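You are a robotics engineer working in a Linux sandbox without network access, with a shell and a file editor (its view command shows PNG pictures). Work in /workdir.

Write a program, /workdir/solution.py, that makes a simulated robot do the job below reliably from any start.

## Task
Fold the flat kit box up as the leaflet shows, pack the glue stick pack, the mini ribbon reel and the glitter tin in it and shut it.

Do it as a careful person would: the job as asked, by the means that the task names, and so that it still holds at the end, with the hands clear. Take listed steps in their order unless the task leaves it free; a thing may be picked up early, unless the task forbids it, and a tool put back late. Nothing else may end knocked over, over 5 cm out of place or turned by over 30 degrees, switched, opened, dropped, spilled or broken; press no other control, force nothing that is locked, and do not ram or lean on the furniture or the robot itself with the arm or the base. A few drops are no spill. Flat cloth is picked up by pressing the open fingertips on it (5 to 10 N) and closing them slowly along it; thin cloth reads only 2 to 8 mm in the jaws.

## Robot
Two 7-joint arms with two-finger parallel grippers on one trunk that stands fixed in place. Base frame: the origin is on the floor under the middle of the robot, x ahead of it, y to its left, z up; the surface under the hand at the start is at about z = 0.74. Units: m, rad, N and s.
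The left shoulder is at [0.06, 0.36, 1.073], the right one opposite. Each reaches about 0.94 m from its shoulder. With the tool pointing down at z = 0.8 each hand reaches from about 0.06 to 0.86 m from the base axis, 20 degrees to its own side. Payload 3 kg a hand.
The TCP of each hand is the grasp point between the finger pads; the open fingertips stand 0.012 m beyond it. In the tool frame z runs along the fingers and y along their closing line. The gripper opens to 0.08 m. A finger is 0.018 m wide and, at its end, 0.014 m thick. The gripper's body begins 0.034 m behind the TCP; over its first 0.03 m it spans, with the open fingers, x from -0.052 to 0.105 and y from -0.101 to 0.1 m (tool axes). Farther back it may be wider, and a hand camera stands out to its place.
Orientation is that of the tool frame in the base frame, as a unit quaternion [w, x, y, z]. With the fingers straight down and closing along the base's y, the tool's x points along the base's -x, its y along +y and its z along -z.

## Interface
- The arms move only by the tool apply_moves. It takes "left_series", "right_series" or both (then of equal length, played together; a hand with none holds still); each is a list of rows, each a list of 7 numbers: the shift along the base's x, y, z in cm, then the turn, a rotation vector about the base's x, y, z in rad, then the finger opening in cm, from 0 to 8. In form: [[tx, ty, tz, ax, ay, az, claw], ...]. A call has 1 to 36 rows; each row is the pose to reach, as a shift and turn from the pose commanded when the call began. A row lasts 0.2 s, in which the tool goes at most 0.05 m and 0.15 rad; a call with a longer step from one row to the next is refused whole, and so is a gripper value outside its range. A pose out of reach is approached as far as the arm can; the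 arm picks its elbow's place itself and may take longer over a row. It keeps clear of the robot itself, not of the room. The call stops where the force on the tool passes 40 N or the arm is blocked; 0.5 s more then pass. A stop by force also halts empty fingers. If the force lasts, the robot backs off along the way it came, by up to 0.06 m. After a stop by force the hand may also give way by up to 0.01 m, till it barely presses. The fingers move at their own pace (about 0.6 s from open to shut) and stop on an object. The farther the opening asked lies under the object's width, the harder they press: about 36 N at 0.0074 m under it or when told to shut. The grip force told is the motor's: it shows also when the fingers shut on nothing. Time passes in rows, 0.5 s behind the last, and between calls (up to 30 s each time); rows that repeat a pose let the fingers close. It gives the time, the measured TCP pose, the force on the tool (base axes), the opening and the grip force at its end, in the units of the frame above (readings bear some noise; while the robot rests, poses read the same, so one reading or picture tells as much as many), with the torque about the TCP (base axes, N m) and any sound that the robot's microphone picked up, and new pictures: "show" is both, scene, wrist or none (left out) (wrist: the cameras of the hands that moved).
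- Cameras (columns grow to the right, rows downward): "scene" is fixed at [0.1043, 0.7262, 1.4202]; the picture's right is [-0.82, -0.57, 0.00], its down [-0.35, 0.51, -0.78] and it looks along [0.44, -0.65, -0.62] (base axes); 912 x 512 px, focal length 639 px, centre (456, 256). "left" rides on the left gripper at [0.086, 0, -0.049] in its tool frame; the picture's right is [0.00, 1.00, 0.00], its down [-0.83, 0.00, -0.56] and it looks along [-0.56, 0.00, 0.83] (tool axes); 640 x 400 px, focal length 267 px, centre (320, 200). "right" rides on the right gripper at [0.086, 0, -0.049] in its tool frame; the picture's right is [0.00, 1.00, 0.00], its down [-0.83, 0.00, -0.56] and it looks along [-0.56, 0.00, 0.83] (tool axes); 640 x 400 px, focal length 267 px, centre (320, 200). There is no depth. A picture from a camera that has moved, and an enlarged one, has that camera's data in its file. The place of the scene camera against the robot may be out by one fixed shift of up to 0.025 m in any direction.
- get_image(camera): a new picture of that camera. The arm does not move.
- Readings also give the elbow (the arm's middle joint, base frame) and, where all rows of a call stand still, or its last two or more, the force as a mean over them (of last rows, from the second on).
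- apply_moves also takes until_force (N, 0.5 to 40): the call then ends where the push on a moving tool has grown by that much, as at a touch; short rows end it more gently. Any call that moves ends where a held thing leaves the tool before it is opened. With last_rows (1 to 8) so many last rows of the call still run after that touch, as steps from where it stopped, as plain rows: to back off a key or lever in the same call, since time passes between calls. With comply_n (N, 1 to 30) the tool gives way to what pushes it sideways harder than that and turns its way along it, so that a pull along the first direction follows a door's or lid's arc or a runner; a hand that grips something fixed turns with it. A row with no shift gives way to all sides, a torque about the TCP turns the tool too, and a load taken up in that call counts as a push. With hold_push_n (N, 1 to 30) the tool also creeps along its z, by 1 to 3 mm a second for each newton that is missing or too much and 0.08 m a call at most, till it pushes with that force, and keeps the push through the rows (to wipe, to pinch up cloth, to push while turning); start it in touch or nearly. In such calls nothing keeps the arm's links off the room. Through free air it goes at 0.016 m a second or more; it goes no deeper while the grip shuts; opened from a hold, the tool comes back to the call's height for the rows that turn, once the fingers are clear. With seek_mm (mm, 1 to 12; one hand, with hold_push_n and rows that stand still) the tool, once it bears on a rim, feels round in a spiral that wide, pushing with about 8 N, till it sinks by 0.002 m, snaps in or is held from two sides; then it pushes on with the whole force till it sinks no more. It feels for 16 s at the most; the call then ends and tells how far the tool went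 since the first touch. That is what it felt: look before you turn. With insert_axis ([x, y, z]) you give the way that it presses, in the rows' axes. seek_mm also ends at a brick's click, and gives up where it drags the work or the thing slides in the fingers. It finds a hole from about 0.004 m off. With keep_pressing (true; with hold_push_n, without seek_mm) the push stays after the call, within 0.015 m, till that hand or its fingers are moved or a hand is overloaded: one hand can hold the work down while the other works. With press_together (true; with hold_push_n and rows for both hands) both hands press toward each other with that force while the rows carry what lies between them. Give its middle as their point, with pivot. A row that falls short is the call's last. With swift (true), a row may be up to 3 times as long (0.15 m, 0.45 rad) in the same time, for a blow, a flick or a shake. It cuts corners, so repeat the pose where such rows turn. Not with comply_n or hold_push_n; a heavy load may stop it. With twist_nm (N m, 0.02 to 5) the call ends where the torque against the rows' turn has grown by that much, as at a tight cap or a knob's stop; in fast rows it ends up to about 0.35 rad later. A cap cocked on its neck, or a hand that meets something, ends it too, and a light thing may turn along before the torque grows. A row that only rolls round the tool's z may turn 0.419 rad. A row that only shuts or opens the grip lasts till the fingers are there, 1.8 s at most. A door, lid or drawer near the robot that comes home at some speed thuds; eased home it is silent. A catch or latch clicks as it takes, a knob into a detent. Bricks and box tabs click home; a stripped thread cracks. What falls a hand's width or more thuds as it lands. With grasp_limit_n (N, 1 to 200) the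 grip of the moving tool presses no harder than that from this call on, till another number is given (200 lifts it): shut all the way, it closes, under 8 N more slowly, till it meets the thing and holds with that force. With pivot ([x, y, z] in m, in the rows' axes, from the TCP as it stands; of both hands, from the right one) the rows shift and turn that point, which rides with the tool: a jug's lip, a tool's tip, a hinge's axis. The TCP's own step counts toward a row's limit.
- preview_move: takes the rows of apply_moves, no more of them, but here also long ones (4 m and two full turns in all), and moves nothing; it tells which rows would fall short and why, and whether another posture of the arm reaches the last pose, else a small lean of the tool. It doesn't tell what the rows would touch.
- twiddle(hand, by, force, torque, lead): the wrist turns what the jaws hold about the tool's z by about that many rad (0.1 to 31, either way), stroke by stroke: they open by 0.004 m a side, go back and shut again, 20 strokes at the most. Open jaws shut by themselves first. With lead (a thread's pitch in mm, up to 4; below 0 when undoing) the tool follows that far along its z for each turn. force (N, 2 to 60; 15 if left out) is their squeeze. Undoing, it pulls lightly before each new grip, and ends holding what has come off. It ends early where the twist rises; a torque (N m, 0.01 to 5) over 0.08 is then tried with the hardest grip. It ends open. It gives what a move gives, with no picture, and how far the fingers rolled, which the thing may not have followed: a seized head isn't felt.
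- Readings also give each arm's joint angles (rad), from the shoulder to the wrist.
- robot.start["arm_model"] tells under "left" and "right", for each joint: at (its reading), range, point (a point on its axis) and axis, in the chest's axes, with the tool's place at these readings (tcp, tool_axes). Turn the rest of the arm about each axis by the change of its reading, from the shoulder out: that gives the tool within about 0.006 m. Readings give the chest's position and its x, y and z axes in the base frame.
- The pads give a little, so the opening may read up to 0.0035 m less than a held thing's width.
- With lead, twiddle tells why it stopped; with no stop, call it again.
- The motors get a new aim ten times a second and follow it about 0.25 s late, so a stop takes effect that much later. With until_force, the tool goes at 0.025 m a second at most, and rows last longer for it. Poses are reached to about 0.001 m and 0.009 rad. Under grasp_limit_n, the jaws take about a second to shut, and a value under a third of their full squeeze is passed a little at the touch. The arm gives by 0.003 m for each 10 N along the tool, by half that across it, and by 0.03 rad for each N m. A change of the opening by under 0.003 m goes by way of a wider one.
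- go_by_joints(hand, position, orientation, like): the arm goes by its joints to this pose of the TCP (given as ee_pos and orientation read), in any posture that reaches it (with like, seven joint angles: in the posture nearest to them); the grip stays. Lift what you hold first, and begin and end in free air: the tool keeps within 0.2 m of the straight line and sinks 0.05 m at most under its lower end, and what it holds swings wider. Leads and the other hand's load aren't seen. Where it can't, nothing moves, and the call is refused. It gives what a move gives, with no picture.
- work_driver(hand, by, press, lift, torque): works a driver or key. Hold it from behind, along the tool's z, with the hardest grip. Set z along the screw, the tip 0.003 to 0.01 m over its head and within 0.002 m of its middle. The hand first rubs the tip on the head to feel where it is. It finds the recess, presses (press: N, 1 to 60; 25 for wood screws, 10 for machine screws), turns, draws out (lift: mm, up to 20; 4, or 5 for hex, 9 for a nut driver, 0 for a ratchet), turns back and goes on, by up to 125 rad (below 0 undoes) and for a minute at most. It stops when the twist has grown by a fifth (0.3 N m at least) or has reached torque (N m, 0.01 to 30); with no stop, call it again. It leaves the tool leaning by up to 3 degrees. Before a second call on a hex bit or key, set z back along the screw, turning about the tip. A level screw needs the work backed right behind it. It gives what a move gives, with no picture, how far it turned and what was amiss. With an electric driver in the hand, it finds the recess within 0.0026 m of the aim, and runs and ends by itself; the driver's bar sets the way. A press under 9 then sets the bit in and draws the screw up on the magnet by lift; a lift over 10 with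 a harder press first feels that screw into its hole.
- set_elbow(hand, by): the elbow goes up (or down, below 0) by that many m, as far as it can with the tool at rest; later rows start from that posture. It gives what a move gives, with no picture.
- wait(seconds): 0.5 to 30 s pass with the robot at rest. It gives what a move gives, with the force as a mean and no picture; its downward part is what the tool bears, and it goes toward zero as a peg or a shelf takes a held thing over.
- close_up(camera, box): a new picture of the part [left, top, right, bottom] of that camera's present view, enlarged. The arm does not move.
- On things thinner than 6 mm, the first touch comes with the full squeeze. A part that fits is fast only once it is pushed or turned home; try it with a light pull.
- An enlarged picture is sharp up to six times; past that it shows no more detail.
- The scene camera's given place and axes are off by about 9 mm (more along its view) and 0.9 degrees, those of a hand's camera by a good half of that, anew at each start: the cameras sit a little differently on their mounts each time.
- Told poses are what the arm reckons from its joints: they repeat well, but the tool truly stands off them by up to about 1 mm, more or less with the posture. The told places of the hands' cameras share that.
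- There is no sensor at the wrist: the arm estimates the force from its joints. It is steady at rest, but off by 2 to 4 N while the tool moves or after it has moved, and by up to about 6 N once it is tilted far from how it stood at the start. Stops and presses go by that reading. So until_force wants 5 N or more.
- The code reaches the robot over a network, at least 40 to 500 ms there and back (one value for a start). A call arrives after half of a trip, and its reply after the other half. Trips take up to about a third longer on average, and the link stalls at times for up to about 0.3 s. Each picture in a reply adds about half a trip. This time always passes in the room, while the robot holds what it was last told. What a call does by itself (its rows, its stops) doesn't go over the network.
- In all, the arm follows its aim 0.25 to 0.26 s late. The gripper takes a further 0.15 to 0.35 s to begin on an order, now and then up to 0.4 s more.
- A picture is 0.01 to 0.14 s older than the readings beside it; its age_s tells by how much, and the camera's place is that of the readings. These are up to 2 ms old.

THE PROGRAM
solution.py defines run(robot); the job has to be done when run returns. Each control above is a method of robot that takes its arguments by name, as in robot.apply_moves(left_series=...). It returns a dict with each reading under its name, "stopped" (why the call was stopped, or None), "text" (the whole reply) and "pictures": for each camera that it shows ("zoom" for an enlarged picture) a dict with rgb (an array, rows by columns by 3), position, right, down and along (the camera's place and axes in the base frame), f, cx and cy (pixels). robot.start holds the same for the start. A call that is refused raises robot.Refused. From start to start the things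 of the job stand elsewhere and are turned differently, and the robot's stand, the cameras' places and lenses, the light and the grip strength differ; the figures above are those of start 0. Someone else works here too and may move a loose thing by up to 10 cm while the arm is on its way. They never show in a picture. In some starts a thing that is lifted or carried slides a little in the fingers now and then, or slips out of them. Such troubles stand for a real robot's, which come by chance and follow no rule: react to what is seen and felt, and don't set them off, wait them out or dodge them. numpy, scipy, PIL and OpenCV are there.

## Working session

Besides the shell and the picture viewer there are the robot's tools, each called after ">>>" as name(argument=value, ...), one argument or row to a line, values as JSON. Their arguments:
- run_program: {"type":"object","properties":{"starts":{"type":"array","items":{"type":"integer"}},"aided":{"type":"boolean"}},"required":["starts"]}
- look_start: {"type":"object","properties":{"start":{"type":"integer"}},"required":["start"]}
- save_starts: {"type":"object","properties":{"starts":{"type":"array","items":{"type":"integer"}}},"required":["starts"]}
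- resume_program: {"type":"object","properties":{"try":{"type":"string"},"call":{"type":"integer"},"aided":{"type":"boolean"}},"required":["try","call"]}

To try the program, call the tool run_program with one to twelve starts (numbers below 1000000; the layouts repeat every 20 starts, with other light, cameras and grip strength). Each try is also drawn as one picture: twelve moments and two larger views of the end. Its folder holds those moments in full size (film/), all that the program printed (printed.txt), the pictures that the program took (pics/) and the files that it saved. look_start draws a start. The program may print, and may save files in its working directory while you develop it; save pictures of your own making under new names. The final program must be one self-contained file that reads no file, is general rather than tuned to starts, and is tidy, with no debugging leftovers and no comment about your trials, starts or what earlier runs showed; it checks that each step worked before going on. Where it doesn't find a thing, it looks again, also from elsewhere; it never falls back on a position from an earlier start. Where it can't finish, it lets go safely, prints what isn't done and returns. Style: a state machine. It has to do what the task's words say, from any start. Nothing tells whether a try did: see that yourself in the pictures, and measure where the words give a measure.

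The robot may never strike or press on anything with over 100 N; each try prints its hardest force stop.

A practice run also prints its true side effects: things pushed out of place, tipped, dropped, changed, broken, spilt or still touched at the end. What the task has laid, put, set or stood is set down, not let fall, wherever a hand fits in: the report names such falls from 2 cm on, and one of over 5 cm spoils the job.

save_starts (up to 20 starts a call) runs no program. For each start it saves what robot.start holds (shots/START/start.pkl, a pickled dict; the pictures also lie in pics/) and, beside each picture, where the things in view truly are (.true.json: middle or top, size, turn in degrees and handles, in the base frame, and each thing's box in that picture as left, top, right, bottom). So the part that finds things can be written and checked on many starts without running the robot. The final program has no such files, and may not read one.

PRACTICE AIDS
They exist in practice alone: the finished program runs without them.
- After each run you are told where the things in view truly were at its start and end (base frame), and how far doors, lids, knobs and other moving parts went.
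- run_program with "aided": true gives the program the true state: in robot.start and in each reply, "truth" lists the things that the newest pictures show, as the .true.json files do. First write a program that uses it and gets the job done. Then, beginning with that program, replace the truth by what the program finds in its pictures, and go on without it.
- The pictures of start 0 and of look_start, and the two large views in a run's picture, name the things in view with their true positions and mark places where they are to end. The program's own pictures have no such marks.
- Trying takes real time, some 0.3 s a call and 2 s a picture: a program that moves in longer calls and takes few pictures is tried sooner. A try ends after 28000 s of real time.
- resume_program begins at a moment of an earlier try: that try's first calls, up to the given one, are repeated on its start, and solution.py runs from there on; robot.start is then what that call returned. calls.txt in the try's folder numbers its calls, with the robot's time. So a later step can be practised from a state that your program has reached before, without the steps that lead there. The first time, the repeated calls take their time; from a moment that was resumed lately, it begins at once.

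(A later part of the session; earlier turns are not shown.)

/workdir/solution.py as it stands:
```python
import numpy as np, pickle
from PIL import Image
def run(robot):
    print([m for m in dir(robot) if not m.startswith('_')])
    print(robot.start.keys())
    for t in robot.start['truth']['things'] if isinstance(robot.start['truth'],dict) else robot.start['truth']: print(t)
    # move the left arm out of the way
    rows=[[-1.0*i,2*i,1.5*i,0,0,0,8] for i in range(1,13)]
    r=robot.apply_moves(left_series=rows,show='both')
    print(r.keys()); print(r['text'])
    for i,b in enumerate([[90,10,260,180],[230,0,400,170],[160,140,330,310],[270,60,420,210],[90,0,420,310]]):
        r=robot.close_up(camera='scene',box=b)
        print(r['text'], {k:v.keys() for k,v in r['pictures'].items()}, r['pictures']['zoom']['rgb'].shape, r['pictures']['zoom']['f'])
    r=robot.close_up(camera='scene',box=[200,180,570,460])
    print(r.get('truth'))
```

>>> run_program(
  starts=[7],
  aided=true,
)

```text
start 7: the program ran to its end; ended at 8 s after 7 calls; force stops 0; side effects: none; picture: runs/002_start7/film.png
truly, at the start (base frame, m): flat kit box middle [0.587, 0.119, 0.741], turned 1.0 degrees; glue stick pack middle [0.469, -0.152, 0.752], turned -166.0 degrees; flat kit box inside top [0.587, 0.121, 0.743], turned 1.0 degrees; mini ribbon reel middle [0.516, -0.296, 0.753], turned -155.0 degrees; glitter tin middle [0.458, -0.23, 0.753], turned -180.0 degrees; flat kit box left side middle [0.478, 0.117, 0.741], turned to 0.0 degrees (shut 90.0, open 0.0); flat kit box left front ear middle [0.48, 0.01, 0.741], turned to -0.0 degrees (shut 90.0, open 0.0); order tray middle [0.482, -0.226, 0.746], turned -170.0 degrees; flat kit box front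 wall middle [0.589, 0.015, 0.741], turned to -0.0 degrees (shut 90.0, open 0.0); flat kit box wall top middle [0.59, -0.011, 0.741], turned to -0.0 degrees (shut 90.0, open 0.0); flat kit box left back ear middle [0.476, 0.22, 0.741], turned to 0.0 degrees (shut 90.0, open 0.0); flat kit box inner wall middle [0.59, -0.037, 0.741], turned to -0.0 degrees (shut 90.0, open 0.0); flat kit box back wall middle [0.585, 0.223, 0.741], turned to -0.0 degrees (shut 90.0, open 0.0); flat kit box right side middle [0.696, 0.121, 0.741], turned to 0.0 degrees (shut 90.0, open 0.0); flat kit box right front ear middle [0.698, 0.014, 0.741], turned to -0.0 degrees (shut 90.0, open 0.0); flat kit box left lid wing middle [0.484, 0.323, 0.741], turned to 0.0 degrees (shut 90.0, open 0.0)
truly, at the end (base frame, m): flat kit box middle [0.587, 0.119, 0.741], turned 1.0 degrees; glue stick pack middle [0.469, -0.152, 0.752], turned -166.0 degrees; flat kit box inside top [0.587, 0.121, 0.743], turned 1.0 degrees; mini ribbon reel middle [0.516, -0.296, 0.753], turned -155.0 degrees; glitter tin middle [0.458, -0.23, 0.753], turned -180.0 degrees; order tray middle [0.482, -0.226, 0.746], turned -170.0 degrees; flat kit box inner wall middle [0.59, -0.037, 0.741], turned to -0.0 degrees (shut 90.0, open 0.0); flat kit box left front ear middle [0.48, 0.01, 0.741], turned to -0.0 degrees (shut 90.0, open 0.0); flat kit box wall top middle [0.59, -0.011, 0.741], turned to -0.0 degrees (shut 90.0, open 0.0)
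truly, parts that move: flat kit box left side turns from 90 (shut) to 0 (open) degrees: 0 at the start, 0 to 0 on the way, 0 at the end; flat kit box left front ear turns from 90 (shut) to 0 (open) degrees: -0 at the start, -0 to -0 on the way, -0 at the end; flat kit box front wall turns from 90 (shut) to 0 (open) degrees: -0 at the start, -0 to -0 on the way, -0 at the end; flat kit box wall top turns from 90 (shut) to 0 (open) degrees: -0 at the start, -0 to -0 on the way, -0 at the end; flat kit box left back ear turns from 90 (shut) to 0 (open) degrees: 0 at the start, 0 to 0 on the way, 0 at the end; flat kit box inner wall turns from 90 (shut) to 0 (open) degrees: -0 at the start, -0 to -0 on the way, -0 at the end; flat kit box back wall turns from 90 (shut) to 0 (open) degrees: -0 at the start, -0 to -0 on the way, -0 at the end; flat kit box right side turns from 90 (shut) to 0 (open) degrees: 0 at the start, 0 to 0 on the way, 0 at the end
6, 0.049]
right_elbow: [0.0001, -0.354, 1.3939]
left joints allow a turn about the tool's z of: [5.061, -3.142]
chest position: [0.0003, -0.0, 1.0729]
chest axes: [[1.0, 0.0001, -0.0002], [-0.0001, 1.0, -0.0001], [0.0002, 0.0001, 1.0]]
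3.01 times; it has an f, cx and cy of its own {'zoom': dict_keys(['position', 'right', 'down', 'along', 'f', 'cx', 'cy', 'age_s', 'rgb'])} (512, 912, 3) 2118.3
3.01 times; it has an f, cx and cy of its own {'zoom': dict_keys(['position', 'right', 'down', 'along', 'f', 'cx', 'cy', 'age_s', 'rgb'])} (512, 912, 3) 2118.3
3.01 times; it has an f, cx and cy of its own {'zoom': dict_keys(['position', 'right', 'down', 'along', 'f', 'cx', 'cy', 'age_s', 'rgb'])} (512, 912, 3) 2118.3
3.41 times; it has an f, cx and cy of its own {'zoom': dict_keys(['position', 'right', 'down', 'along', 'f', 'cx', 'cy', 'age_s', 'rgb'])} (512, 912, 3) 2400.8
1.65 times; it has an f, cx and cy of its own {'zoom': dict_keys(['position', 'right', 'down', 'along', 'f', 'cx', 'cy', 'age_s', 'rgb'])} (512, 912, 3) 1161.7
[{'name': 'flat kit box', 'centre': [0.587, 0.119, 0.741], 'size': [0.173, 0.163, 0.003], 'yaw': 1.0, 'tilt': 0, 'foot_top_z': [0.74, 0.743]}, {'name': 'glue stick pack', 'centre': [0.469, -0.152, 0.752], 'size': [0.104, 0.034, 0.017], 'yaw': -166.0, 'tilt': 0, 'foot_top_z': [0.744, 0.761]}, {'name': 'flat kit box inside', 'top': [0.587, 0.121, 0.743], 'size': [0.146, 0.126], 'yaw': 1.0}, {'name': 'mini ribbon reel', 'centre': [0.516, -0.296, 0.753], 'size': [0.052, 0.052, 0.018], 'yaw': -155.0, 'tilt': 0, 'foot_top_z': [0.744, 0.762]}, {'name': 'glitter tin', 'centre': [0.458, -0.23, 0.753], 'size': [0.046, 0.046, 0.018], 'yaw': -180.0, 'tilt': 0, 'foot_top_z': [0.744, 0.762]}, {'name': 'order tray', 'centre': [0.482, -0.226, 0.746], 'size': [0.16, 0.25, 0.012], 'yaw': -170.0, 'tilt': 0, 'foot_top_z': [0.74, 0.752]}, {'name': 'flat kit box inner wall', 'centre': [0.59, -0.037, 0.741], 'handles': [[0.591, -0.051, 0.741]], 'moves': 'turns', 'axis': [-1.0, -0.02, 0.0], 'pivot': [0.59, -0.014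, 0.741], 'now': -0.0, 'shut_open': [90.0, 0.0]}, {'name': 'flat kit box left front ear', 'centre': [0.48, 0.01, 0.741], 'handles': [[0.49, -0.012, 0.741]], 'moves': 'turns', 'axis': [-1.0, -0.02, 0.0], 'pivot': [0.479, 0.039, 0.741], 'now': -0.0, 'shut_open': [90.0, 0.0]}, {'name': 'flat kit box wall top', 'centre': [0.59, -0.011, 0.741], 'moves': 'turns', 'axis': [-1.0, -0.02, 0.0], 'pivot': [0.59, -0.008, 0.741], 'now': -0.0, 'shut_open': [90.0, 0.0]}]
```

```bash
cd /workdir; ls -R runs/002_start7; cat runs/002_start7/calls.txt; head -c 7000 runs/002_start7/printed.txt
```

```text
runs/002_start7:
calls.txt
film
film.png
pics
printed.txt
solution.py

runs/002_start7/film:
00_0s.png
01_0s.png
02_0s.png
03_3s.png
04_3s.png
05_3s.png
06_3s.png
07_3s.png
08_3s.png
09_8s.png
10_8s.png
11_8s.png

runs/002_start7/pics:
000_left.json
000_left.png
000_right.json
000_right.png
000_scene.json
000_scene.png
001_left.json
001_left.png
001_scene.json
001_scene.png
002_zoom.json
002_zoom.png
003_zoom.json
003_zoom.png
004_zoom.json
004_zoom.png
005_zoom.json
005_zoom.png
006_zoom.json
006_zoom.png
007_zoom.json
007_zoom.png
1 3.1 s apply_moves
2 4.0 s close_up
3 4.7 s close_up
4 5.4 s close_up
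5 6.1 s close_up
6 6.8 s close_up
7 7.5 s close_up
['Refused', 'start']
dict_keys(['stopped', 'text', 'time', 'left_ee_pos', 'left_orientation', 'left_contact_force', 'left_wrist_torque', 'left_gripper_width', 'left_grip_force', 'left_joint angles', 'left_elbow', 'right_ee_pos', 'right_orientation', 'right_contact_force', 'right_wrist_torque', 'right_gripper_width', 'right_grip_force', 'right_joint angles', 'right_elbow', 'chest position', 'chest axes', 'truth', 'pictures', 'arm_model'])
{'name': 'flat kit box', 'centre': [0.587, 0.119, 0.741], 'size': [0.173, 0.163, 0.003], 'yaw': 1.0, 'tilt': 0, 'foot_top_z': [0.74, 0.743]}
{'name': 'glue stick pack', 'centre': [0.469, -0.152, 0.752], 'size': [0.104, 0.034, 0.017], 'yaw': -166.0, 'tilt': 0, 'foot_top_z': [0.744, 0.761]}
{'name': 'flat kit box inside', 'top': [0.587, 0.121, 0.743], 'size': [0.146, 0.126], 'yaw': 1.0}
{'name': 'mini ribbon reel', 'centre': [0.516, -0.296, 0.753], 'size': [0.052, 0.052, 0.018], 'yaw': -155.0, 'tilt': 0, 'foot_top_z': [0.744, 0.762]}
{'name': 'glitter tin', 'centre': [0.458, -0.23, 0.753], 'size': [0.046, 0.046, 0.018], 'yaw': -180.0, 'tilt': 0, 'foot_top_z': [0.744, 0.762]}
{'name': 'flat kit box left side', 'centre': [0.478, 0.117, 0.741], 'moves': 'turns', 'axis': [-0.02, 1.0, 0.0], 'pivot': [0.501, 0.117, 0.741], 'now': 0.0, 'shut_open': [90.0, 0.0]}
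{'name': 'flat kit box left front ear', 'centre': [0.48, 0.01, 0.741], 'handles': [[0.49, -0.012, 0.741]], 'moves': 'turns', 'axis': [-1.0, -0.02, 0.0], 'pivot': [0.479, 0.039, 0.741], 'now': -0.0, 'shut_open': [90.0, 0.0]}
{'name': 'order tray', 'centre': [0.482, -0.226, 0.746], 'size': [0.16, 0.25, 0.012], 'yaw': -170.0, 'tilt': 0, 'foot_top_z': [0.74, 0.752]}
{'name': 'flat kit box front wall', 'centre': [0.589, 0.015, 0.741], 'moves': 'turns', 'axis': [-1.0, -0.02, 0.0], 'pivot': [0.589, 0.037, 0.741], 'now': -0.0, 'shut_open': [90.0, 0.0]}
{'name': 'flat kit box wall top', 'centre': [0.59, -0.011, 0.741], 'moves': 'turns', 'axis': [-1.0, -0.02, 0.0], 'pivot': [0.59, -0.008, 0.741], 'now': -0.0, 'shut_open': [90.0, 0.0]}
{'name': 'flat kit box left back ear', 'centre': [0.476, 0.22, 0.741], 'handles': [[0.485, 0.24, 0.741]], 'moves': 'turns', 'axis': [1.0, 0.02, 0.0], 'pivot': [0.476, 0.195, 0.741], 'now': 0.0, 'shut_open': [90.0, 0.0]}
{'name': 'flat kit box inner wall', 'centre': [0.59, -0.037, 0.741], 'handles': [[0.591, -0.051, 0.741]], 'moves': 'turns', 'axis': [-1.0, -0.02, 0.0], 'pivot': [0.59, -0.014, 0.741], 'now': -0.0, 'shut_open': [90.0, 0.0]}
{'name': 'flat kit box back wall', 'centre': [0.585, 0.223, 0.741], 'moves': 'turns', 'axis': [1.0, 0.02, 0.0], 'pivot': [0.586, 0.2, 0.741], 'now': -0.0, 'shut_open': [90.0, 0.0]}
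{'name': 'flat kit box right side', 'centre': [0.696, 0.121, 0.741], 'moves': 'turns', 'axis': [0.02, -1.0, 0.0], 'pivot': [0.674, 0.121, 0.741], 'now': 0.0, 'shut_open': [90.0, 0.0]}
{'name': 'flat kit box right front ear', 'centre': [0.698, 0.014, 0.741], 'handles': [[0.694, -0.008, 0.741]], 'moves': 'turns', 'axis': [-1.0, -0.02, 0.0], 'pivot': [0.698, 0.043, 0.741], 'now': -0.0, 'shut_open': [90.0, 0.0]}
{'name': 'flat kit box left lid wing', 'centre': [0.484, 0.323, 0.741], 'handles': [[0.472, 0.333, 0.741]], 'moves': 'turns', 'axis': [-0.02, 1.0, 0.0], 'pivot': [0.501, 0.321, 0.741], 'now': 0.0, 'shut_open': [90.0, 0.0]}
dict_keys(['stopped', 'text', 'time', 'left_ee_pos', 'left_orientation', 'left_contact_force', 'left_wrist_torque', 'left_gripper_width', 'left_grip_force', 'left_joint angles', 'left_elbow', 'right_ee_pos', 'right_orientation', 'right_contact_force', 'right_wrist_torque', 'right_gripper_width', 'right_grip_force', 'right_joint angles', 'right_elbow', "left joints allow a turn about the tool's z of", 'chest position', 'chest axes', 'truth', 'pictures'])
time: 3.1
left_ee_pos: [0.3598, 0.3143, 1.2112]
left_orientation: [0.001, 0.0, 1.0, -0.002]
left_contact_force: [-0.1, -0.9, 1.0]
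left_wrist_torque: [-0.04, -0.01, 0.05]
left_gripper_width: 0.08
left_grip_force: 0.0
left_joint angles: [0.33, -0.819, -0.119, 2.419, -0.084, 1.534, 0.251]
left_elbow: [-0.1019, 0.426, 1.3489]
right_ee_pos: [0.4414, -0.3281, 1.0176]
right_orientation: [-0.001, -0.001, 1.0, 0.0]
right_contact_force: [0.2, 1.6, 0.3]
right_wrist_torque: [0.0, -0.06, 0.04]
right_gripper_width: 0.08
right_grip_force: 0.1
right_joint angles: [0.003, -0.44, 0.08, 2.667, 0.044, 0.916, 0.049]
right_elbow: [0.0001, -0.354, 1.3939]
left joints allow a turn about the tool's z of: [5.061, -3.142]
chest position: [0.0003, -0.0, 1.0729]
chest axes: [[1.0, 0.0001, -0.0002], [-0.0001, 1.0, -0.0001], [0.0002, 0.0001, 1.0]]
3.01 times; it has an f, cx and cy of its own {'zoom': dict_keys(['position', 'right', 'down', 'along', 'f', 'cx', 'cy', 'age_s', 'rgb'])} (512, 912, 3) 2118.3
3.01 times; it has an f, cx and cy of its own {'zoom': dict_keys(['position', 'right', 'down', 'along', 'f', 'cx', 'cy', 'age_s', 'rgb'])} (512, 912, 3) 2118.3
3.01 times; it has an f, cx and cy of its own {'zoom': dict_keys(['position', 'right', 'down', 'along', 'f', 'cx', 'cy', 'age_s', 'rgb'])} (512, 912, 3) 2118.3
3.41 times; it has an f, cx and cy of its own {'zoom': dict_keys(['position', 'right', 'down', 'along', 'f', 'cx', 'cy', 'age_s', 'rgb'])} (512, 912, 3) 2400.8
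1.65 times; it has an f, cx and cy of its own {'zoom': dict_keys(['position', 'right', 'down', 'along', 'f', 'cx', 'cy', 'age_s', 'rgb'])} (512, 912, 3) 1161.7
[{'name': 'flat kit box', 'centre': [0.587, 0.119, 0.741], 'size': [0.173, 0.163, 0.003], 'yaw': 1.0, 'tilt': 0, 'foot_top_z': [0.74, 0.743]}, {'name': 'glue stick pack', 'centre': [0.469, -0.152, 0.752], 'size': [0.104, 0.034, 0.017], 'yaw': -166.0, 'tilt': 0, 'foot_top_z': [0.744, 0.761]}, {'name': 'flat kit box inside', 'top': [0.587, 0.121, 0.743], 'size': [0.146, 0.126], 'yaw': 1.0}, {'name': 'mini ribbon reel', 'centre': [0.516, -0.296, 0.753], 'size': [0.052, 0.052, 0.018], 'yaw': -155.0, 'tilt': 0, 'foot_top_z': [0.744, 0.762]}, {'name': 'glitter tin', 'centre': [0.458, -0.23, 0.753], 'size': [0.046, 0.046, 0.018], 'yaw': -180.0, 'tilt': 0, 'foot_top_z': [0.744, 0.762]}, {'name': 'order tray', 'centre': [0.482, -0.226, 0.746], 'size': [0.16, 0.25, 0.012], 'yaw': -170.0, 'tilt': 0, 'foot_top_z': [0.74, 0.752]}, {'name': 'flat kit box inner wall', 'centre': [0.59, -0.037, 0.741], 'handles': [[0.591, -0.051, 0.741]], 'moves': 'turns', 'axis': [-1.0, -0.02, 0.0], 'pivot': [0.59, -0.014, 0.741], 'now': -0.0, 'shut_open': [90.0, 0.0]}, {'name': 'flat kit box left front ear', 'centre': [0.48, 0.01, 0.741], 'handles': [[0.49, -0.012, 0.741]], 'moves': 'turns', 'axis': [-1.0, -0.02, 0.0], 'pivot': [0.479, 0.039, 0.741], 'now': -0.0, 'shut_open': [90.0, 0.0]}, {'name': 'flat kit box wall top', 'centre': [0.59, -0.011, 0.741], 'moves': 'turns', 'axis': [-1.0, -0.02, 0.0], 'pivot': [0.59, -0.008, 0.741], 'now': -0.0, 'shut_open': [90.0, 0.0]}]
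```

```bash
cd /workdir; python3 -c "
from PIL import Image
import numpy as np
p='runs/002_start7/pics/'
a=[np.array(Image.open(p+f'00{i}_zoom.png')) for i in (2,3,4,5)]
Image.fromarray(np.vstack([np.hstack(a[:2]),np.hstack(a[2:])])).save('pics/a.png')
"
```

```text
(no output)
```

View /workdir/pics/a.png

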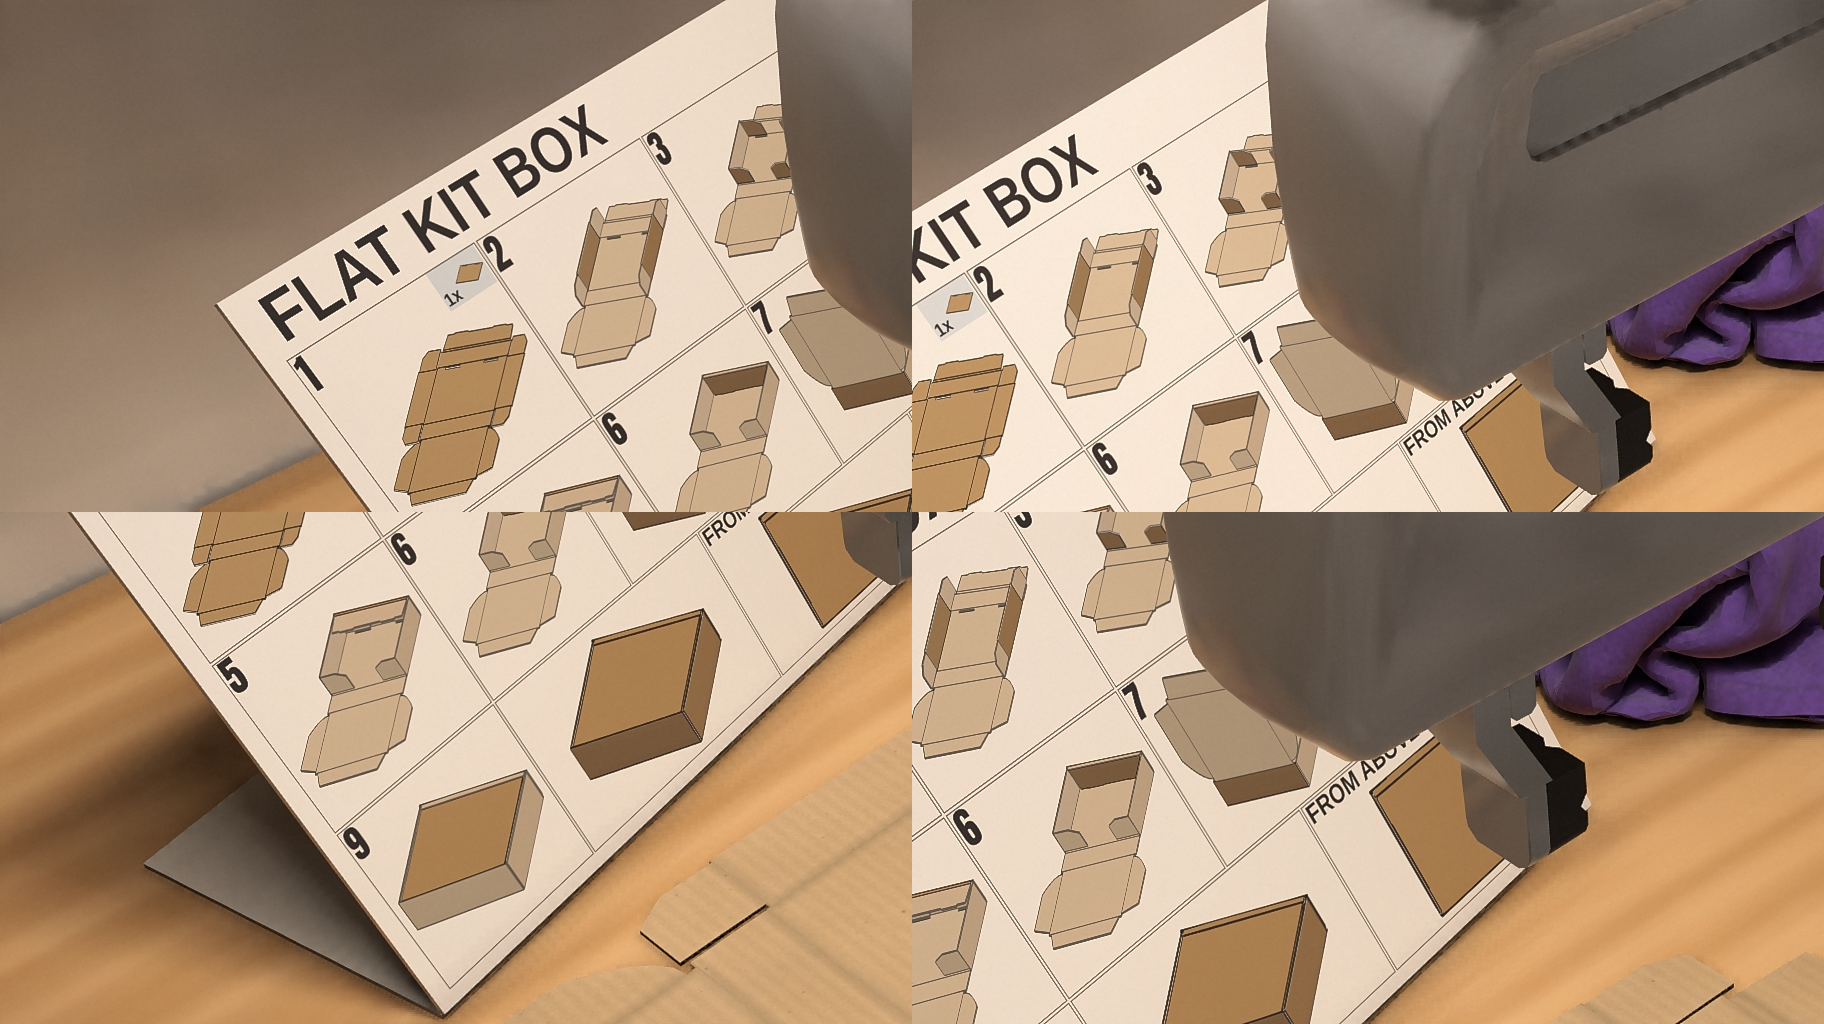

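```bash
mkdir -p /workdir/dev; cd /workdir/dev; cat > lib0.py <<'EOF'
import numpy as np, pickle, cv2
from PIL import Image
from scipy.spatial.transform import Rotation as Rot
np.set_printoptions(precision=4,suppress=True,linewidth=200)
def unit(v):
    v=np.asarray(v,float); return v/np.linalg.norm(v)
def quatR(q): return Rot.from_quat([q[1],q[2],q[3],q[0]]).as_matrix()
def rot(axis,deg): return Rot.from_rotvec(unit(axis)*np.radians(deg)).as_matrix()
DOWN=np.diag([-1.,1,-1])
def frame(z,y):
    z=unit(z); y=np.asarray(y,float); y=unit(y-z*(y@z)); return np.column_stack([np.cross(y,z),y,z])
class Rig:
    def __init__(s,robot):
        s.r=robot; s.last=robot.start; s.cmd={}
        for h in('left','right'):
            s.sync(h); s.cmd[h][2]=s.last[h+'_gripper_width']
    def pose(s,h): return np.array(s.last[h+'_ee_pos']),quatR(s.last[h+'_orientation'])
    def sync(s,h):
        p,R=s.pose(h); w=s.cmd[h][2] if h in s.cmd else .08
        s.cmd[h]=[p,R,w]
    def F(s,h): return np.array(s.last[h+'_contact_force'])
    def play(s,paths,step=.04,turn=.12,**kw):
        """paths: hand -> list of (p,R,w)"""
        n=max(len(v) for v in paths.values())
        cur={h:list(s.cmd[h]) for h in paths}; seq={h:[] for h in paths}
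        for i in range(n):
            tg={}; k=1
            for h,v in paths.items():
                t=v[min(i,len(v)-1)]; t=[cur[h][j] if j>=len(t) or t[j] is None else t[j] for j in range(3)]
                t[0]=np.asarray(t[0],float)
                rv=Rot.from_matrix(t[1]@cur[h][1].T).as_rotvec(); tg[h]=(t,rv)
                k=max(k,int(np.ceil(np.linalg.norm(t[0]-cur[h][0])/step-1e-6)),int(np.ceil(np.linalg.norm(rv)/turn-1e-6)))
            for h,(t,rv) in tg.items():
                for j in range(1,k+1):
                    a=j/k; seq[h].append((cur[h][0]+a*(t[0]-cur[h][0]),Rot.from_rotvec(a*rv).as_matrix()@cur[h][1],cur[h][2]+a*(t[2]-cur[h][2])))
                cur[h]=t
        N=len(next(iter(seq.values())))
        i=0
        while i<N:
            m=min(36,N-i)
            for h in seq:
                for j in range(m):
                    if np.linalg.norm(Rot.from_matrix(seq[h][i+j][1]@s.cmd[h][1].T).as_rotvec())>2.9: m=j;break
            a={}
            for h in seq:
                p0,R0,_=s.cmd[h]
                a[h+'_series']=[[*map(float,(p-p0)*100),*map(float,Rot.from_matrix(R@R0.T).as_rotvec()),float(min(8,max(0,w*100)))] for p,R,w in seq[h][i:i+m]]
            k2=dict(kw)
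            if i+m<N: k2.pop('show',None)
            s.last=s.r.apply_moves(**a,**k2)
            for h in seq: s.cmd[h]=list(seq[h][i+m-1])
            if s.last['stopped'] or 'hold_push_n' in kw or 'comply_n' in kw:
                for h in seq: s.sync(h)
                if s.last['stopped']:
                    print('STOP',s.last['stopped']); break
            i+=m
        return s.last
    def go(s,h,p=None,R=None,w=None,**kw): return s.play({h:[(p,R,w)]},**kw)
    def show(s,tag=''):
        o=tag
        for h in('left','right'):
            p,R=s.pose(h)
            o+=f" | {h[0]} p{p} e{np.round((p-s.cmd[h][0])*1000,1)} F{s.F(h)} w{s.last[h+'_gripper_width']}"
        print(o)
    def joints(s):
        print([s.last[h+'_joint angles'] for h in('left','right')])
    def pic(s,cam,name=None,box=None):
        r=s.r.get_image(camera=cam) if box is None else s.r.close_up(camera=cam,box=box)
        p=r['pictures']['zoom' if box is not None else cam]
        if name: pickle.dump(p,open(name+'.pkl','wb')); Image.fromarray(p['rgb']).save(name+'.png')
        s.truth=r.get('truth')
        return p
CAM=np.array([.086,0,-.049]); CALONG=unit([-.56,0,.83])
def cam_pose(pos,along,right):
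    along=unit(along); right=np.asarray(right,float); right=unit(right-along*(right@along)); down=np.cross(along,right)
    T=np.column_stack([[0,1,0],np.cross(CALONG,[0,1,0]),CALONG])
    R=np.column_stack([right,down,along])@T.T
    return np.asarray(pos)-R@CAM,R
EOF
cat > p1.py <<'EOF'
def run(robot):
    g=Rig(robot)
    c=np.array([.465,.021,.741])
    g.play({'right':[((.4,-.4,1.15),None,None)],'left':[((.45,.2,1.15),None,None)]})
    n=rot([0,0,1],-13)@np.array([1,0,0])
    p,R=cam_pose(np.array([.721,-.016,.873])-n*.29+[0,0,.24],n*.29+[0,0,-.24],rot([0,0,1],-13)@[0,1,0])
    g.go('left',p,R,.08); g.show(); g.pic('left','leaf')
    for i,b in enumerate([[160,100,480,300],[160,200,320,300],[320,200,480,300],[160,130,320,230],[320,130,480,230]]): g.pic('left',f'leaf{i}',b)
    T={}
    for k,dy in enumerate([-.08,.1,.27]):
        p,R=cam_pose(c+[0,dy,.3],[0,0,-1],[0,1,0])
        g.go('left',p,R); g.show(); g.joints(); g.pic('left',f'top{k}')
        for t in g.truth: T[t['name']]=t
        g.pic('left',f'top{k}a',[200,50,440,200]);g.pic('left',f'top{k}b',[200,200,440,350])
    for t in T.values(): print(t)
EOF
cat lib0.py p1.py > ../solution.py
```

```text
(no output)
```

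>>> run_program(
  starts=[4],
  aided=true,
)

```text
start 4: the program ran to its end; ended at 16 s after 20 calls; force stops 0; side effects: none; picture: runs/003_start4/film.png
truly, at the start (base frame, m): flat kit box middle [0.465, 0.021, 0.741], turned 2.0 degrees; glue stick pack middle [0.405, -0.395, 0.752], turned -7.0 degrees; flat kit box inside top [0.465, 0.023, 0.743], turned 2.0 degrees; mini ribbon reel middle [0.413, -0.244, 0.753], turned 4.0 degrees; glitter tin middle [0.443, -0.326, 0.753], turned -21.0 degrees; order tray middle [0.419, -0.321, 0.746], turned -11.0 degrees; flat kit box back wall middle [0.462, 0.125, 0.741], turned to -0.0 degrees (shut 90.0, open 0.0); flat kit box right back ear middle [0.571, 0.128, 0.741], turned to 0.0 degrees (shut 90.0, open 0.0); flat kit box right side middle [0.574, 0.025, 0.741], turned to 0.0 degrees (shut 90.0, open 0.0); purple t-shirt middle [0.782, -0.355, 0.776], its own corners (two of the hem, then the upper outer ends) [[0.783, -0.275, 0.742], [0.793, -0.347, 0.742], [0.69, -0.402, 0.741], [0.865, -0.3, 0.741]], the middle of its top edge [0.769, -0.437, 0.745], 19% lying open; flat kit box left back ear middle [0.353, 0.121, 0.741], turned to 0.0 degrees (shut 90.0, open 0.0); flat kit box left side middle [0.356, 0.017, 0.741], turned to 0.0 degrees (shut 90.0, open 0.0); box leaflet middle [0.721, -0.016, 0.873], turned -103.0 degrees; flat kit box lid middle [0.459, 0.224, 0.741], turned to 0.0 degrees (shut 90.0, open 0.0); flat kit box front wall middle [0.469, -0.083, 0.741], turned to -0.0 degrees (shut 90.0, open 0.0); flat kit box right lid wing middle [0.558, 0.23, 0.741], turned to 0.0 degrees (shut 90.0, open 0.0)
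truly, at the end (base frame, m): flat kit box middle [0.465, 0.021, 0.741], turned 2.0 degrees; glue stick pack middle [0.405, -0.395, 0.752], turned -7.0 degrees; flat kit box inside top [0.465, 0.023, 0.743], turned 2.0 degrees; mini ribbon reel middle [0.413, -0.244, 0.753], turned 4.0 degrees; glitter tin middle [0.443, -0.326, 0.753], turned -21.0 degrees; flat kit box lid flap middle [0.456, 0.319, 0.741], turned to 0.0 degrees (shut 90.0, open 0.0); flat kit box right lid wing middle [0.558, 0.23, 0.741], turned to 0.0 degrees (shut 90.0, open 0.0); flat kit box lid middle [0.459, 0.224, 0.741], turned to 0.0 degrees (shut 90.0, open 0.0); flat kit box left lid wing middle [0.359, 0.224, 0.741], turned to 0.0 degrees (shut 90.0, open 0.0); flat kit box back wall middle [0.462, 0.125, 0.741], turned to -0.0 degrees (shut 90.0, open 0.0); flat kit box right back ear middle [0.571, 0.128, 0.741], turned to 0.0 degrees (shut 90.0, open 0.0); flat kit box left back ear middle [0.353, 0.121, 0.741], turned to 0.0 degrees (shut 90.0, open 0.0); flat kit box right side middle [0.574, 0.025, 0.741], turned to 0.0 degrees (shut 90.0, open 0.0); orange t-shirt middle [0.778, 0.475, 0.776], its own corners (two of the hem, then the upper outer ends) [[0.777, 0.396, 0.742], [0.767, 0.468, 0.742], [0.87, 0.523, 0.741], [0.695, 0.42, 0.741]], the middle of its top edge [0.791, 0.558, 0.745], 20% lying open; flat kit box left side middle [0.356, 0.017, 0.741], turned to 0.0 degrees (shut 90.0, open 0.0); box leaflet middle [0.721, -0.016, 0.873], turned -103.0 degrees
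truly, parts that move: flat kit box back wall turns from 90 (shut) to 0 (open) degrees: -0 at the start, -0 to -0 on the way, -0 at the end; flat kit box right back ear turns from 90 (shut) to 0 (open) degrees: 0 at the start, 0 to 0 on the way, 0 at the end; flat kit box right side turns from 90 (shut) to 0 (open) degrees: 0 at the start, 0 to 0 on the way, 0 at the end; flat kit box left back ear turns from 90 (shut) to 0 (open) degrees: 0 at the start, 0 to 0 on the way, 0 at the end; flat kit box left side turns from 90 (shut) to 0 (open) degrees: 0 at the start, 0 to 0 on the way, 0 at the end; flat kit box lid turns from 90 (shut) to 0 (open) degrees: 0 at the start, 0 to 0 on the way, 0 at the end; flat kit box front wall turns from 90 (shut) to 0 (open) degrees: -0 at the start, -0 to -0 on the way, -0 at the end; flat kit box right lid wing turns from 90 (shut) to 0 (open) degrees: 0 at the start, 0 to 0 on the way, 0 at the end
centre': [0.574, 0.025, 0.741], 'moves': 'turns', 'axis': [0.03, -1.0, 0.0], 'pivot': [0.552, 0.024, 0.741], 'now': 0.0, 'shut_open': [90.0, 0.0]}
{'name': 'box leaflet', 'centre': [0.721, -0.016, 0.873], 'size': [0.42, 0.193, 0.265], 'yaw': -103.0, 'tilt': 0, 'foot_top_z': [0.74, 1.005]}
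{'name': 'flat kit box left front ear', 'centre': [0.36, -0.089, 0.741], 'handles': [[0.37, -0.111, 0.741]], 'moves': 'turns', 'axis': [-1.0, -0.03, 0.0], 'pivot': [0.358, -0.061, 0.741], 'now': -0.0, 'shut_open': [90.0, 0.0]}
{'name': 'flat kit box left side', 'centre': [0.356, 0.017, 0.741], 'moves': 'turns', 'axis': [-0.03, 1.0, 0.0], 'pivot': [0.379, 0.018, 0.741], 'now': 0.0, 'shut_open': [90.0, 0.0]}
{'name': 'flat kit box back wall', 'centre': [0.462, 0.125, 0.741], 'moves': 'turns', 'axis': [1.0, 0.03, 0.0], 'pivot': [0.463, 0.103, 0.741], 'now': -0.0, 'shut_open': [90.0, 0.0]}
{'name': 'flat kit box right back ear', 'centre': [0.571, 0.128, 0.741], 'handles': [[0.566, 0.147, 0.741]], 'moves': 'turns', 'axis': [1.0, 0.03, 0.0], 'pivot': [0.572, 0.103, 0.741], 'now': 0.0, 'shut_open': [90.0, 0.0]}
{'name': 'flat kit box left back ear', 'centre': [0.353, 0.121, 0.741], 'handles': [[0.362, 0.14, 0.741]], 'moves': 'turns', 'axis': [1.0, 0.03, 0.0], 'pivot': [0.353, 0.096, 0.741], 'now': 0.0, 'shut_open': [90.0, 0.0]}
{'name': 'flat kit box lid', 'centre': [0.459, 0.224, 0.741], 'moves': 'turns', 'axis': [1.0, 0.03, 0.0], 'pivot': [0.461, 0.148, 0.741], 'now': 0.0, 'shut_open': [90.0, 0.0]}
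{'name': 'flat kit box right lid wing', 'centre': [0.558, 0.23, 0.741], 'handles': [[0.569, 0.241, 0.741]], 'moves': 'turns', 'axis': [0.03, -1.0, 0.0], 'pivot': [0.541, 0.227, 0.741], 'now': 0.0, 'shut_open': [90.0, 0.0]}
{'name': 'flat kit box left lid wing', 'centre': [0.359, 0.224, 0.741], 'handles': [[0.347, 0.234, 0.741]], 'moves': 'turns', 'axis': [-0.03, 1.0, 0.0], 'pivot': [0.377, 0.222, 0.741], 'now': 0.0, 'shut_open': [90.0, 0.0]}
{'name': 'flat kit box lid flap', 'centre': [0.456, 0.319, 0.741], 'handles': [[0.455, 0.329, 0.741]], 'moves': 'turns', 'axis': [1.0, 0.03, 0.0], 'pivot': [0.456, 0.3, 0.741], 'now': 0.0, 'shut_open': [90.0, 0.0]}
{'name': 'orange t-shirt', 'centre': [0.778, 0.475, 0.776], 'corners': [[0.675, 0.414, 0.746], [0.76, 0.379, 0.751], [0.883, 0.527, 0.745], [0.806, 0.567, 0.753]], 'top_z': 0.865, 'own_corners': [[0.777, 0.396, 0.742], [0.767, 0.468, 0.742], [0.87, 0.523, 0.741], [0.695, 0.42, 0.741]], 'lies_open': 0.2, 'neck': [0.791, 0.558, 0.745]}
```

```bash
cd /workdir; ls runs/003_start4; head -8 runs/003_start4/printed.txt; python3 -c "
from PIL import Image
import numpy as np
p='runs/003_start4/'
a=[np.array(Image.open(p+f'leaf{i}.png').rotate(180)) for i in (1,2,3,4)]
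Image.fromarray(np.vstack([np.hstack(a[1::-1]),np.hstack(a[:1:-1])])).save('pics/a.png')
"
cat > dev/ortho.py <<'EOF'
import numpy as np, cv2, pickle
def project(pic,P):
    d=np.asarray(P,float)-pic['position']; z=d@pic['along']
    return np.stack([pic['cx']+pic['f']*(d@pic['right'])/z,pic['cy']+pic['f']*(d@pic['down'])/z],-1)
def ortho(pic,c,yaw,xr,yr,res,z):
    a=np.radians(yaw); ex=np.array([np.cos(a),np.sin(a),0]); ey=np.array([-np.sin(a),np.cos(a),0])
    X,Y=np.meshgrid(np.arange(xr[0],xr[1],res),np.arange(yr[0],yr[1],res),indexing='ij')
    P=np.array([c[0],c[1],z])+X[...,None]*ex+Y[...,None]*ey
    uv=project(pic,P).astype(np.float32)-.5
    return cv2.remap(pic['rgb'],uv[...,0],uv[...,1],cv2.INTER_CUBIC)
EOF
cd dev; python3 -c "
from ortho import *
from PIL import Image
p='../runs/003_start4/'
out=None
for n in ['top1','top0','top2','top0a','top0b','top1a','top1b','top2a','top2b']:
    o=ortho(pickle.load(open(p+n+'.pkl','rb')),[.465,.021],1.7,(-.15,.15),(-.2,.34),.0003,.743)
    if out is None: out=o
    elif len(n)>4:
        m=cv2.erode((o.sum(2)>0).astype(np.uint8),np.ones((9,9)))>0; out[m]=o[m]
for x in np.arange(-.14,.15,.02): cv2.putText(out,str(int(round(x*1000))),(0,int((x+.15)/.0003)+4),0,.5,(0,0,255)); cv2.line(out,(45,int((x+.15)/.0003)),(60,int((x+.15)/.0003)),(0,0,255))
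for y in np.arange(-.18,.34,.02): cv2.putText(out,str(int(round(y*1000))),(int((y+.2)/.0003)-12,12),0,.5,(0,0,255)); cv2.line(out,(int((y+.2)/.0003),15),(int((y+.2)/.0003),30),(0,0,255))
Image.fromarray(out).save('../pics/b.png')
"
```

```text
calls.txt
film
film.png
leaf.pkl
leaf.png
leaf0.pkl
leaf0.png
leaf1.pkl
leaf1.png
leaf2.pkl
leaf2.png
leaf3.pkl
leaf3.png
leaf4.pkl
leaf4.png
pics
printed.txt
solution.py
top0.pkl
top0.png
top0a.pkl
top0a.png
top0b.pkl
top0b.png
top1.pkl
top1.png
top1a.pkl
top1a.png
top1b.pkl
top1b.png
top2.pkl
top2.png
top2a.pkl
top2a.png
top2b.pkl
top2b.png
 | l p[0.5325 0.0271 1.0897] e[ 0.2 -0.5 -0.5] F[ 1.3  1.1 -1.4] w0.08 | r p[ 0.3996 -0.4002  1.1499] e[-0.4 -0.2 -0.1] F[-0.5  0.3 -0.2] w0.08
 | l p[ 0.5089 -0.0588  0.9518] e[ 0.   0.2 -0.5] F[ 1.4 -0.6 -0.7] w0.08 | r p[ 0.3996 -0.4     1.1499] e[-0.4  0.  -0.1] F[-0.5  0.3  0.7] w0.08
[[0.487, 0.627, 0.199, 1.47, 0.241, 1.532, 0.606], [-0.14, -0.695, 0.017, 2.506, 0.012, 1.328, -0.129]]
 | l p[0.5091 0.12   0.9516] e[ 0.2 -1.  -0.7] F[ 1.  -0.2 -0.4] w0.08 | r p[ 0.3994 -0.3998  1.1501] e[-0.6  0.2  0.1] F[ 0.8 -0.8  0.9] w0.08
[[0.304, 0.351, 0.112, 1.887, 0.19, 1.457, 0.34], [-0.14, -0.695, 0.017, 2.506, 0.012, 1.328, -0.129]]
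 | l p[0.5087 0.2901 0.9522] e[-0.2 -0.9 -0.1] F[ 0.6 -0.9 -1.3] w0.08 | r p[ 0.3995 -0.3999  1.1499] e[-0.5  0.1 -0.1] F[0.  0.8 0.1] w0.08
[[0.136, 0.227, -0.014, 2.059, 0.073, 1.443, 0.087], [-0.14, -0.695, 0.017, 2.506, 0.012, 1.328, -0.129]]
{'name': 'flat kit box', 'centre': [0.465, 0.021, 0.741], 'size': [0.173, 0.163, 0.003], 'yaw': 2.0, 'tilt': 0, 'foot_top_z': [0.74, 0.743]}
```

View /workdir/pics/a.png

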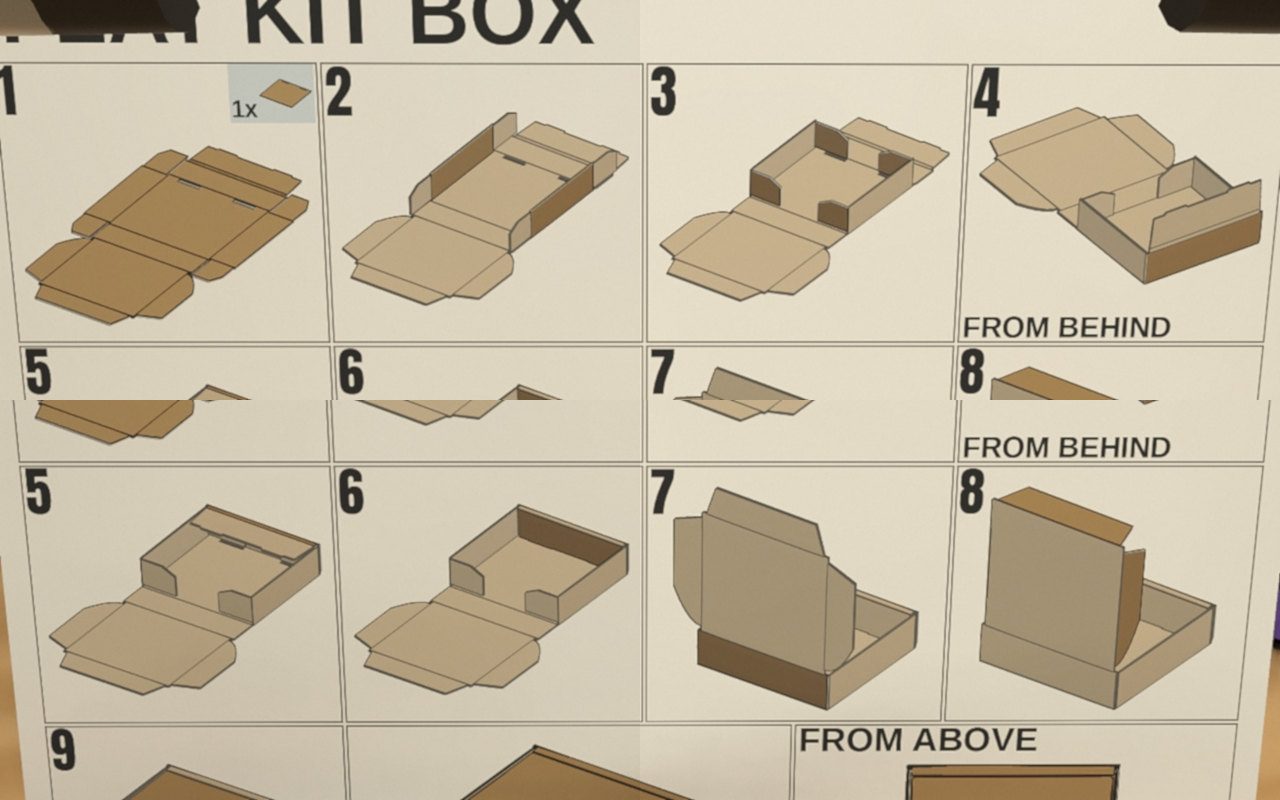

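View /workdir/pics/b.png

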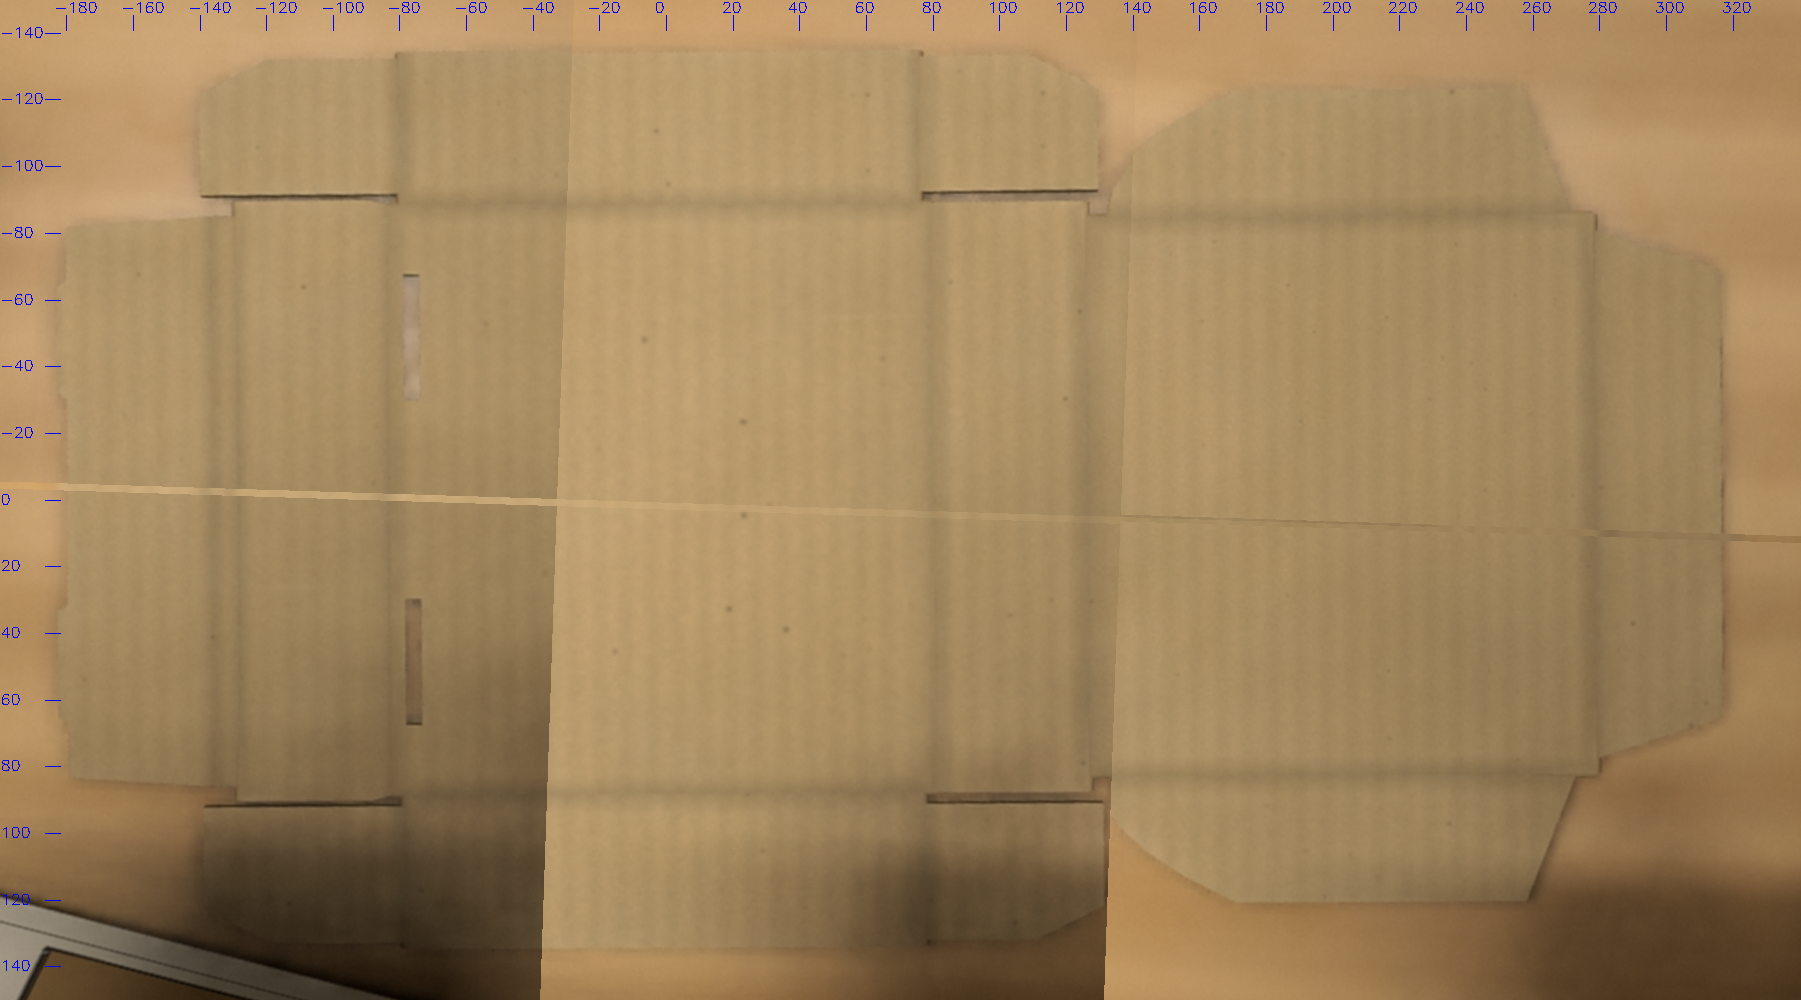

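```bash
cd /workdir/dev; cat > p2.py <<'EOF'
def run(robot):
    g=Rig(robot)
    P=np.array([.45,-.15,1.0])
    g.play({'right':[(P,None,.04)],'left':[((.45,.25,1.1),None,None)]})
    p,R=cam_pose(P+[0,.35,.02],[0,-1,0],[1,0,0])
    print(p,R)
    p,R=cam_pose(P+[0,.35,.02],[0,-1,0],[-1,0,0])
    print(p,R)
    if R[2,2]<0: pass
    else: p,R=cam_pose(P+[0,.35,.02],[0,-1,0],[1,0,0])
    g.go('left',p,R,.08); g.show(); g.joints()
    g.pic('left','s0',[160,80,480,280]); g.pic('left','s1',[267,167,373,233])
    g.go('right',P,rot([0,0,1],90)@DOWN,.08); g.show()
    g.pic('left','s2',[160,80,480,280]); 
    g.go('right',P,None,.0); g.show()
    g.pic('left','s3',[267,167,373,233])
EOF
cat lib0.py p2.py > ../solution.py
```

```text
(no output)
```

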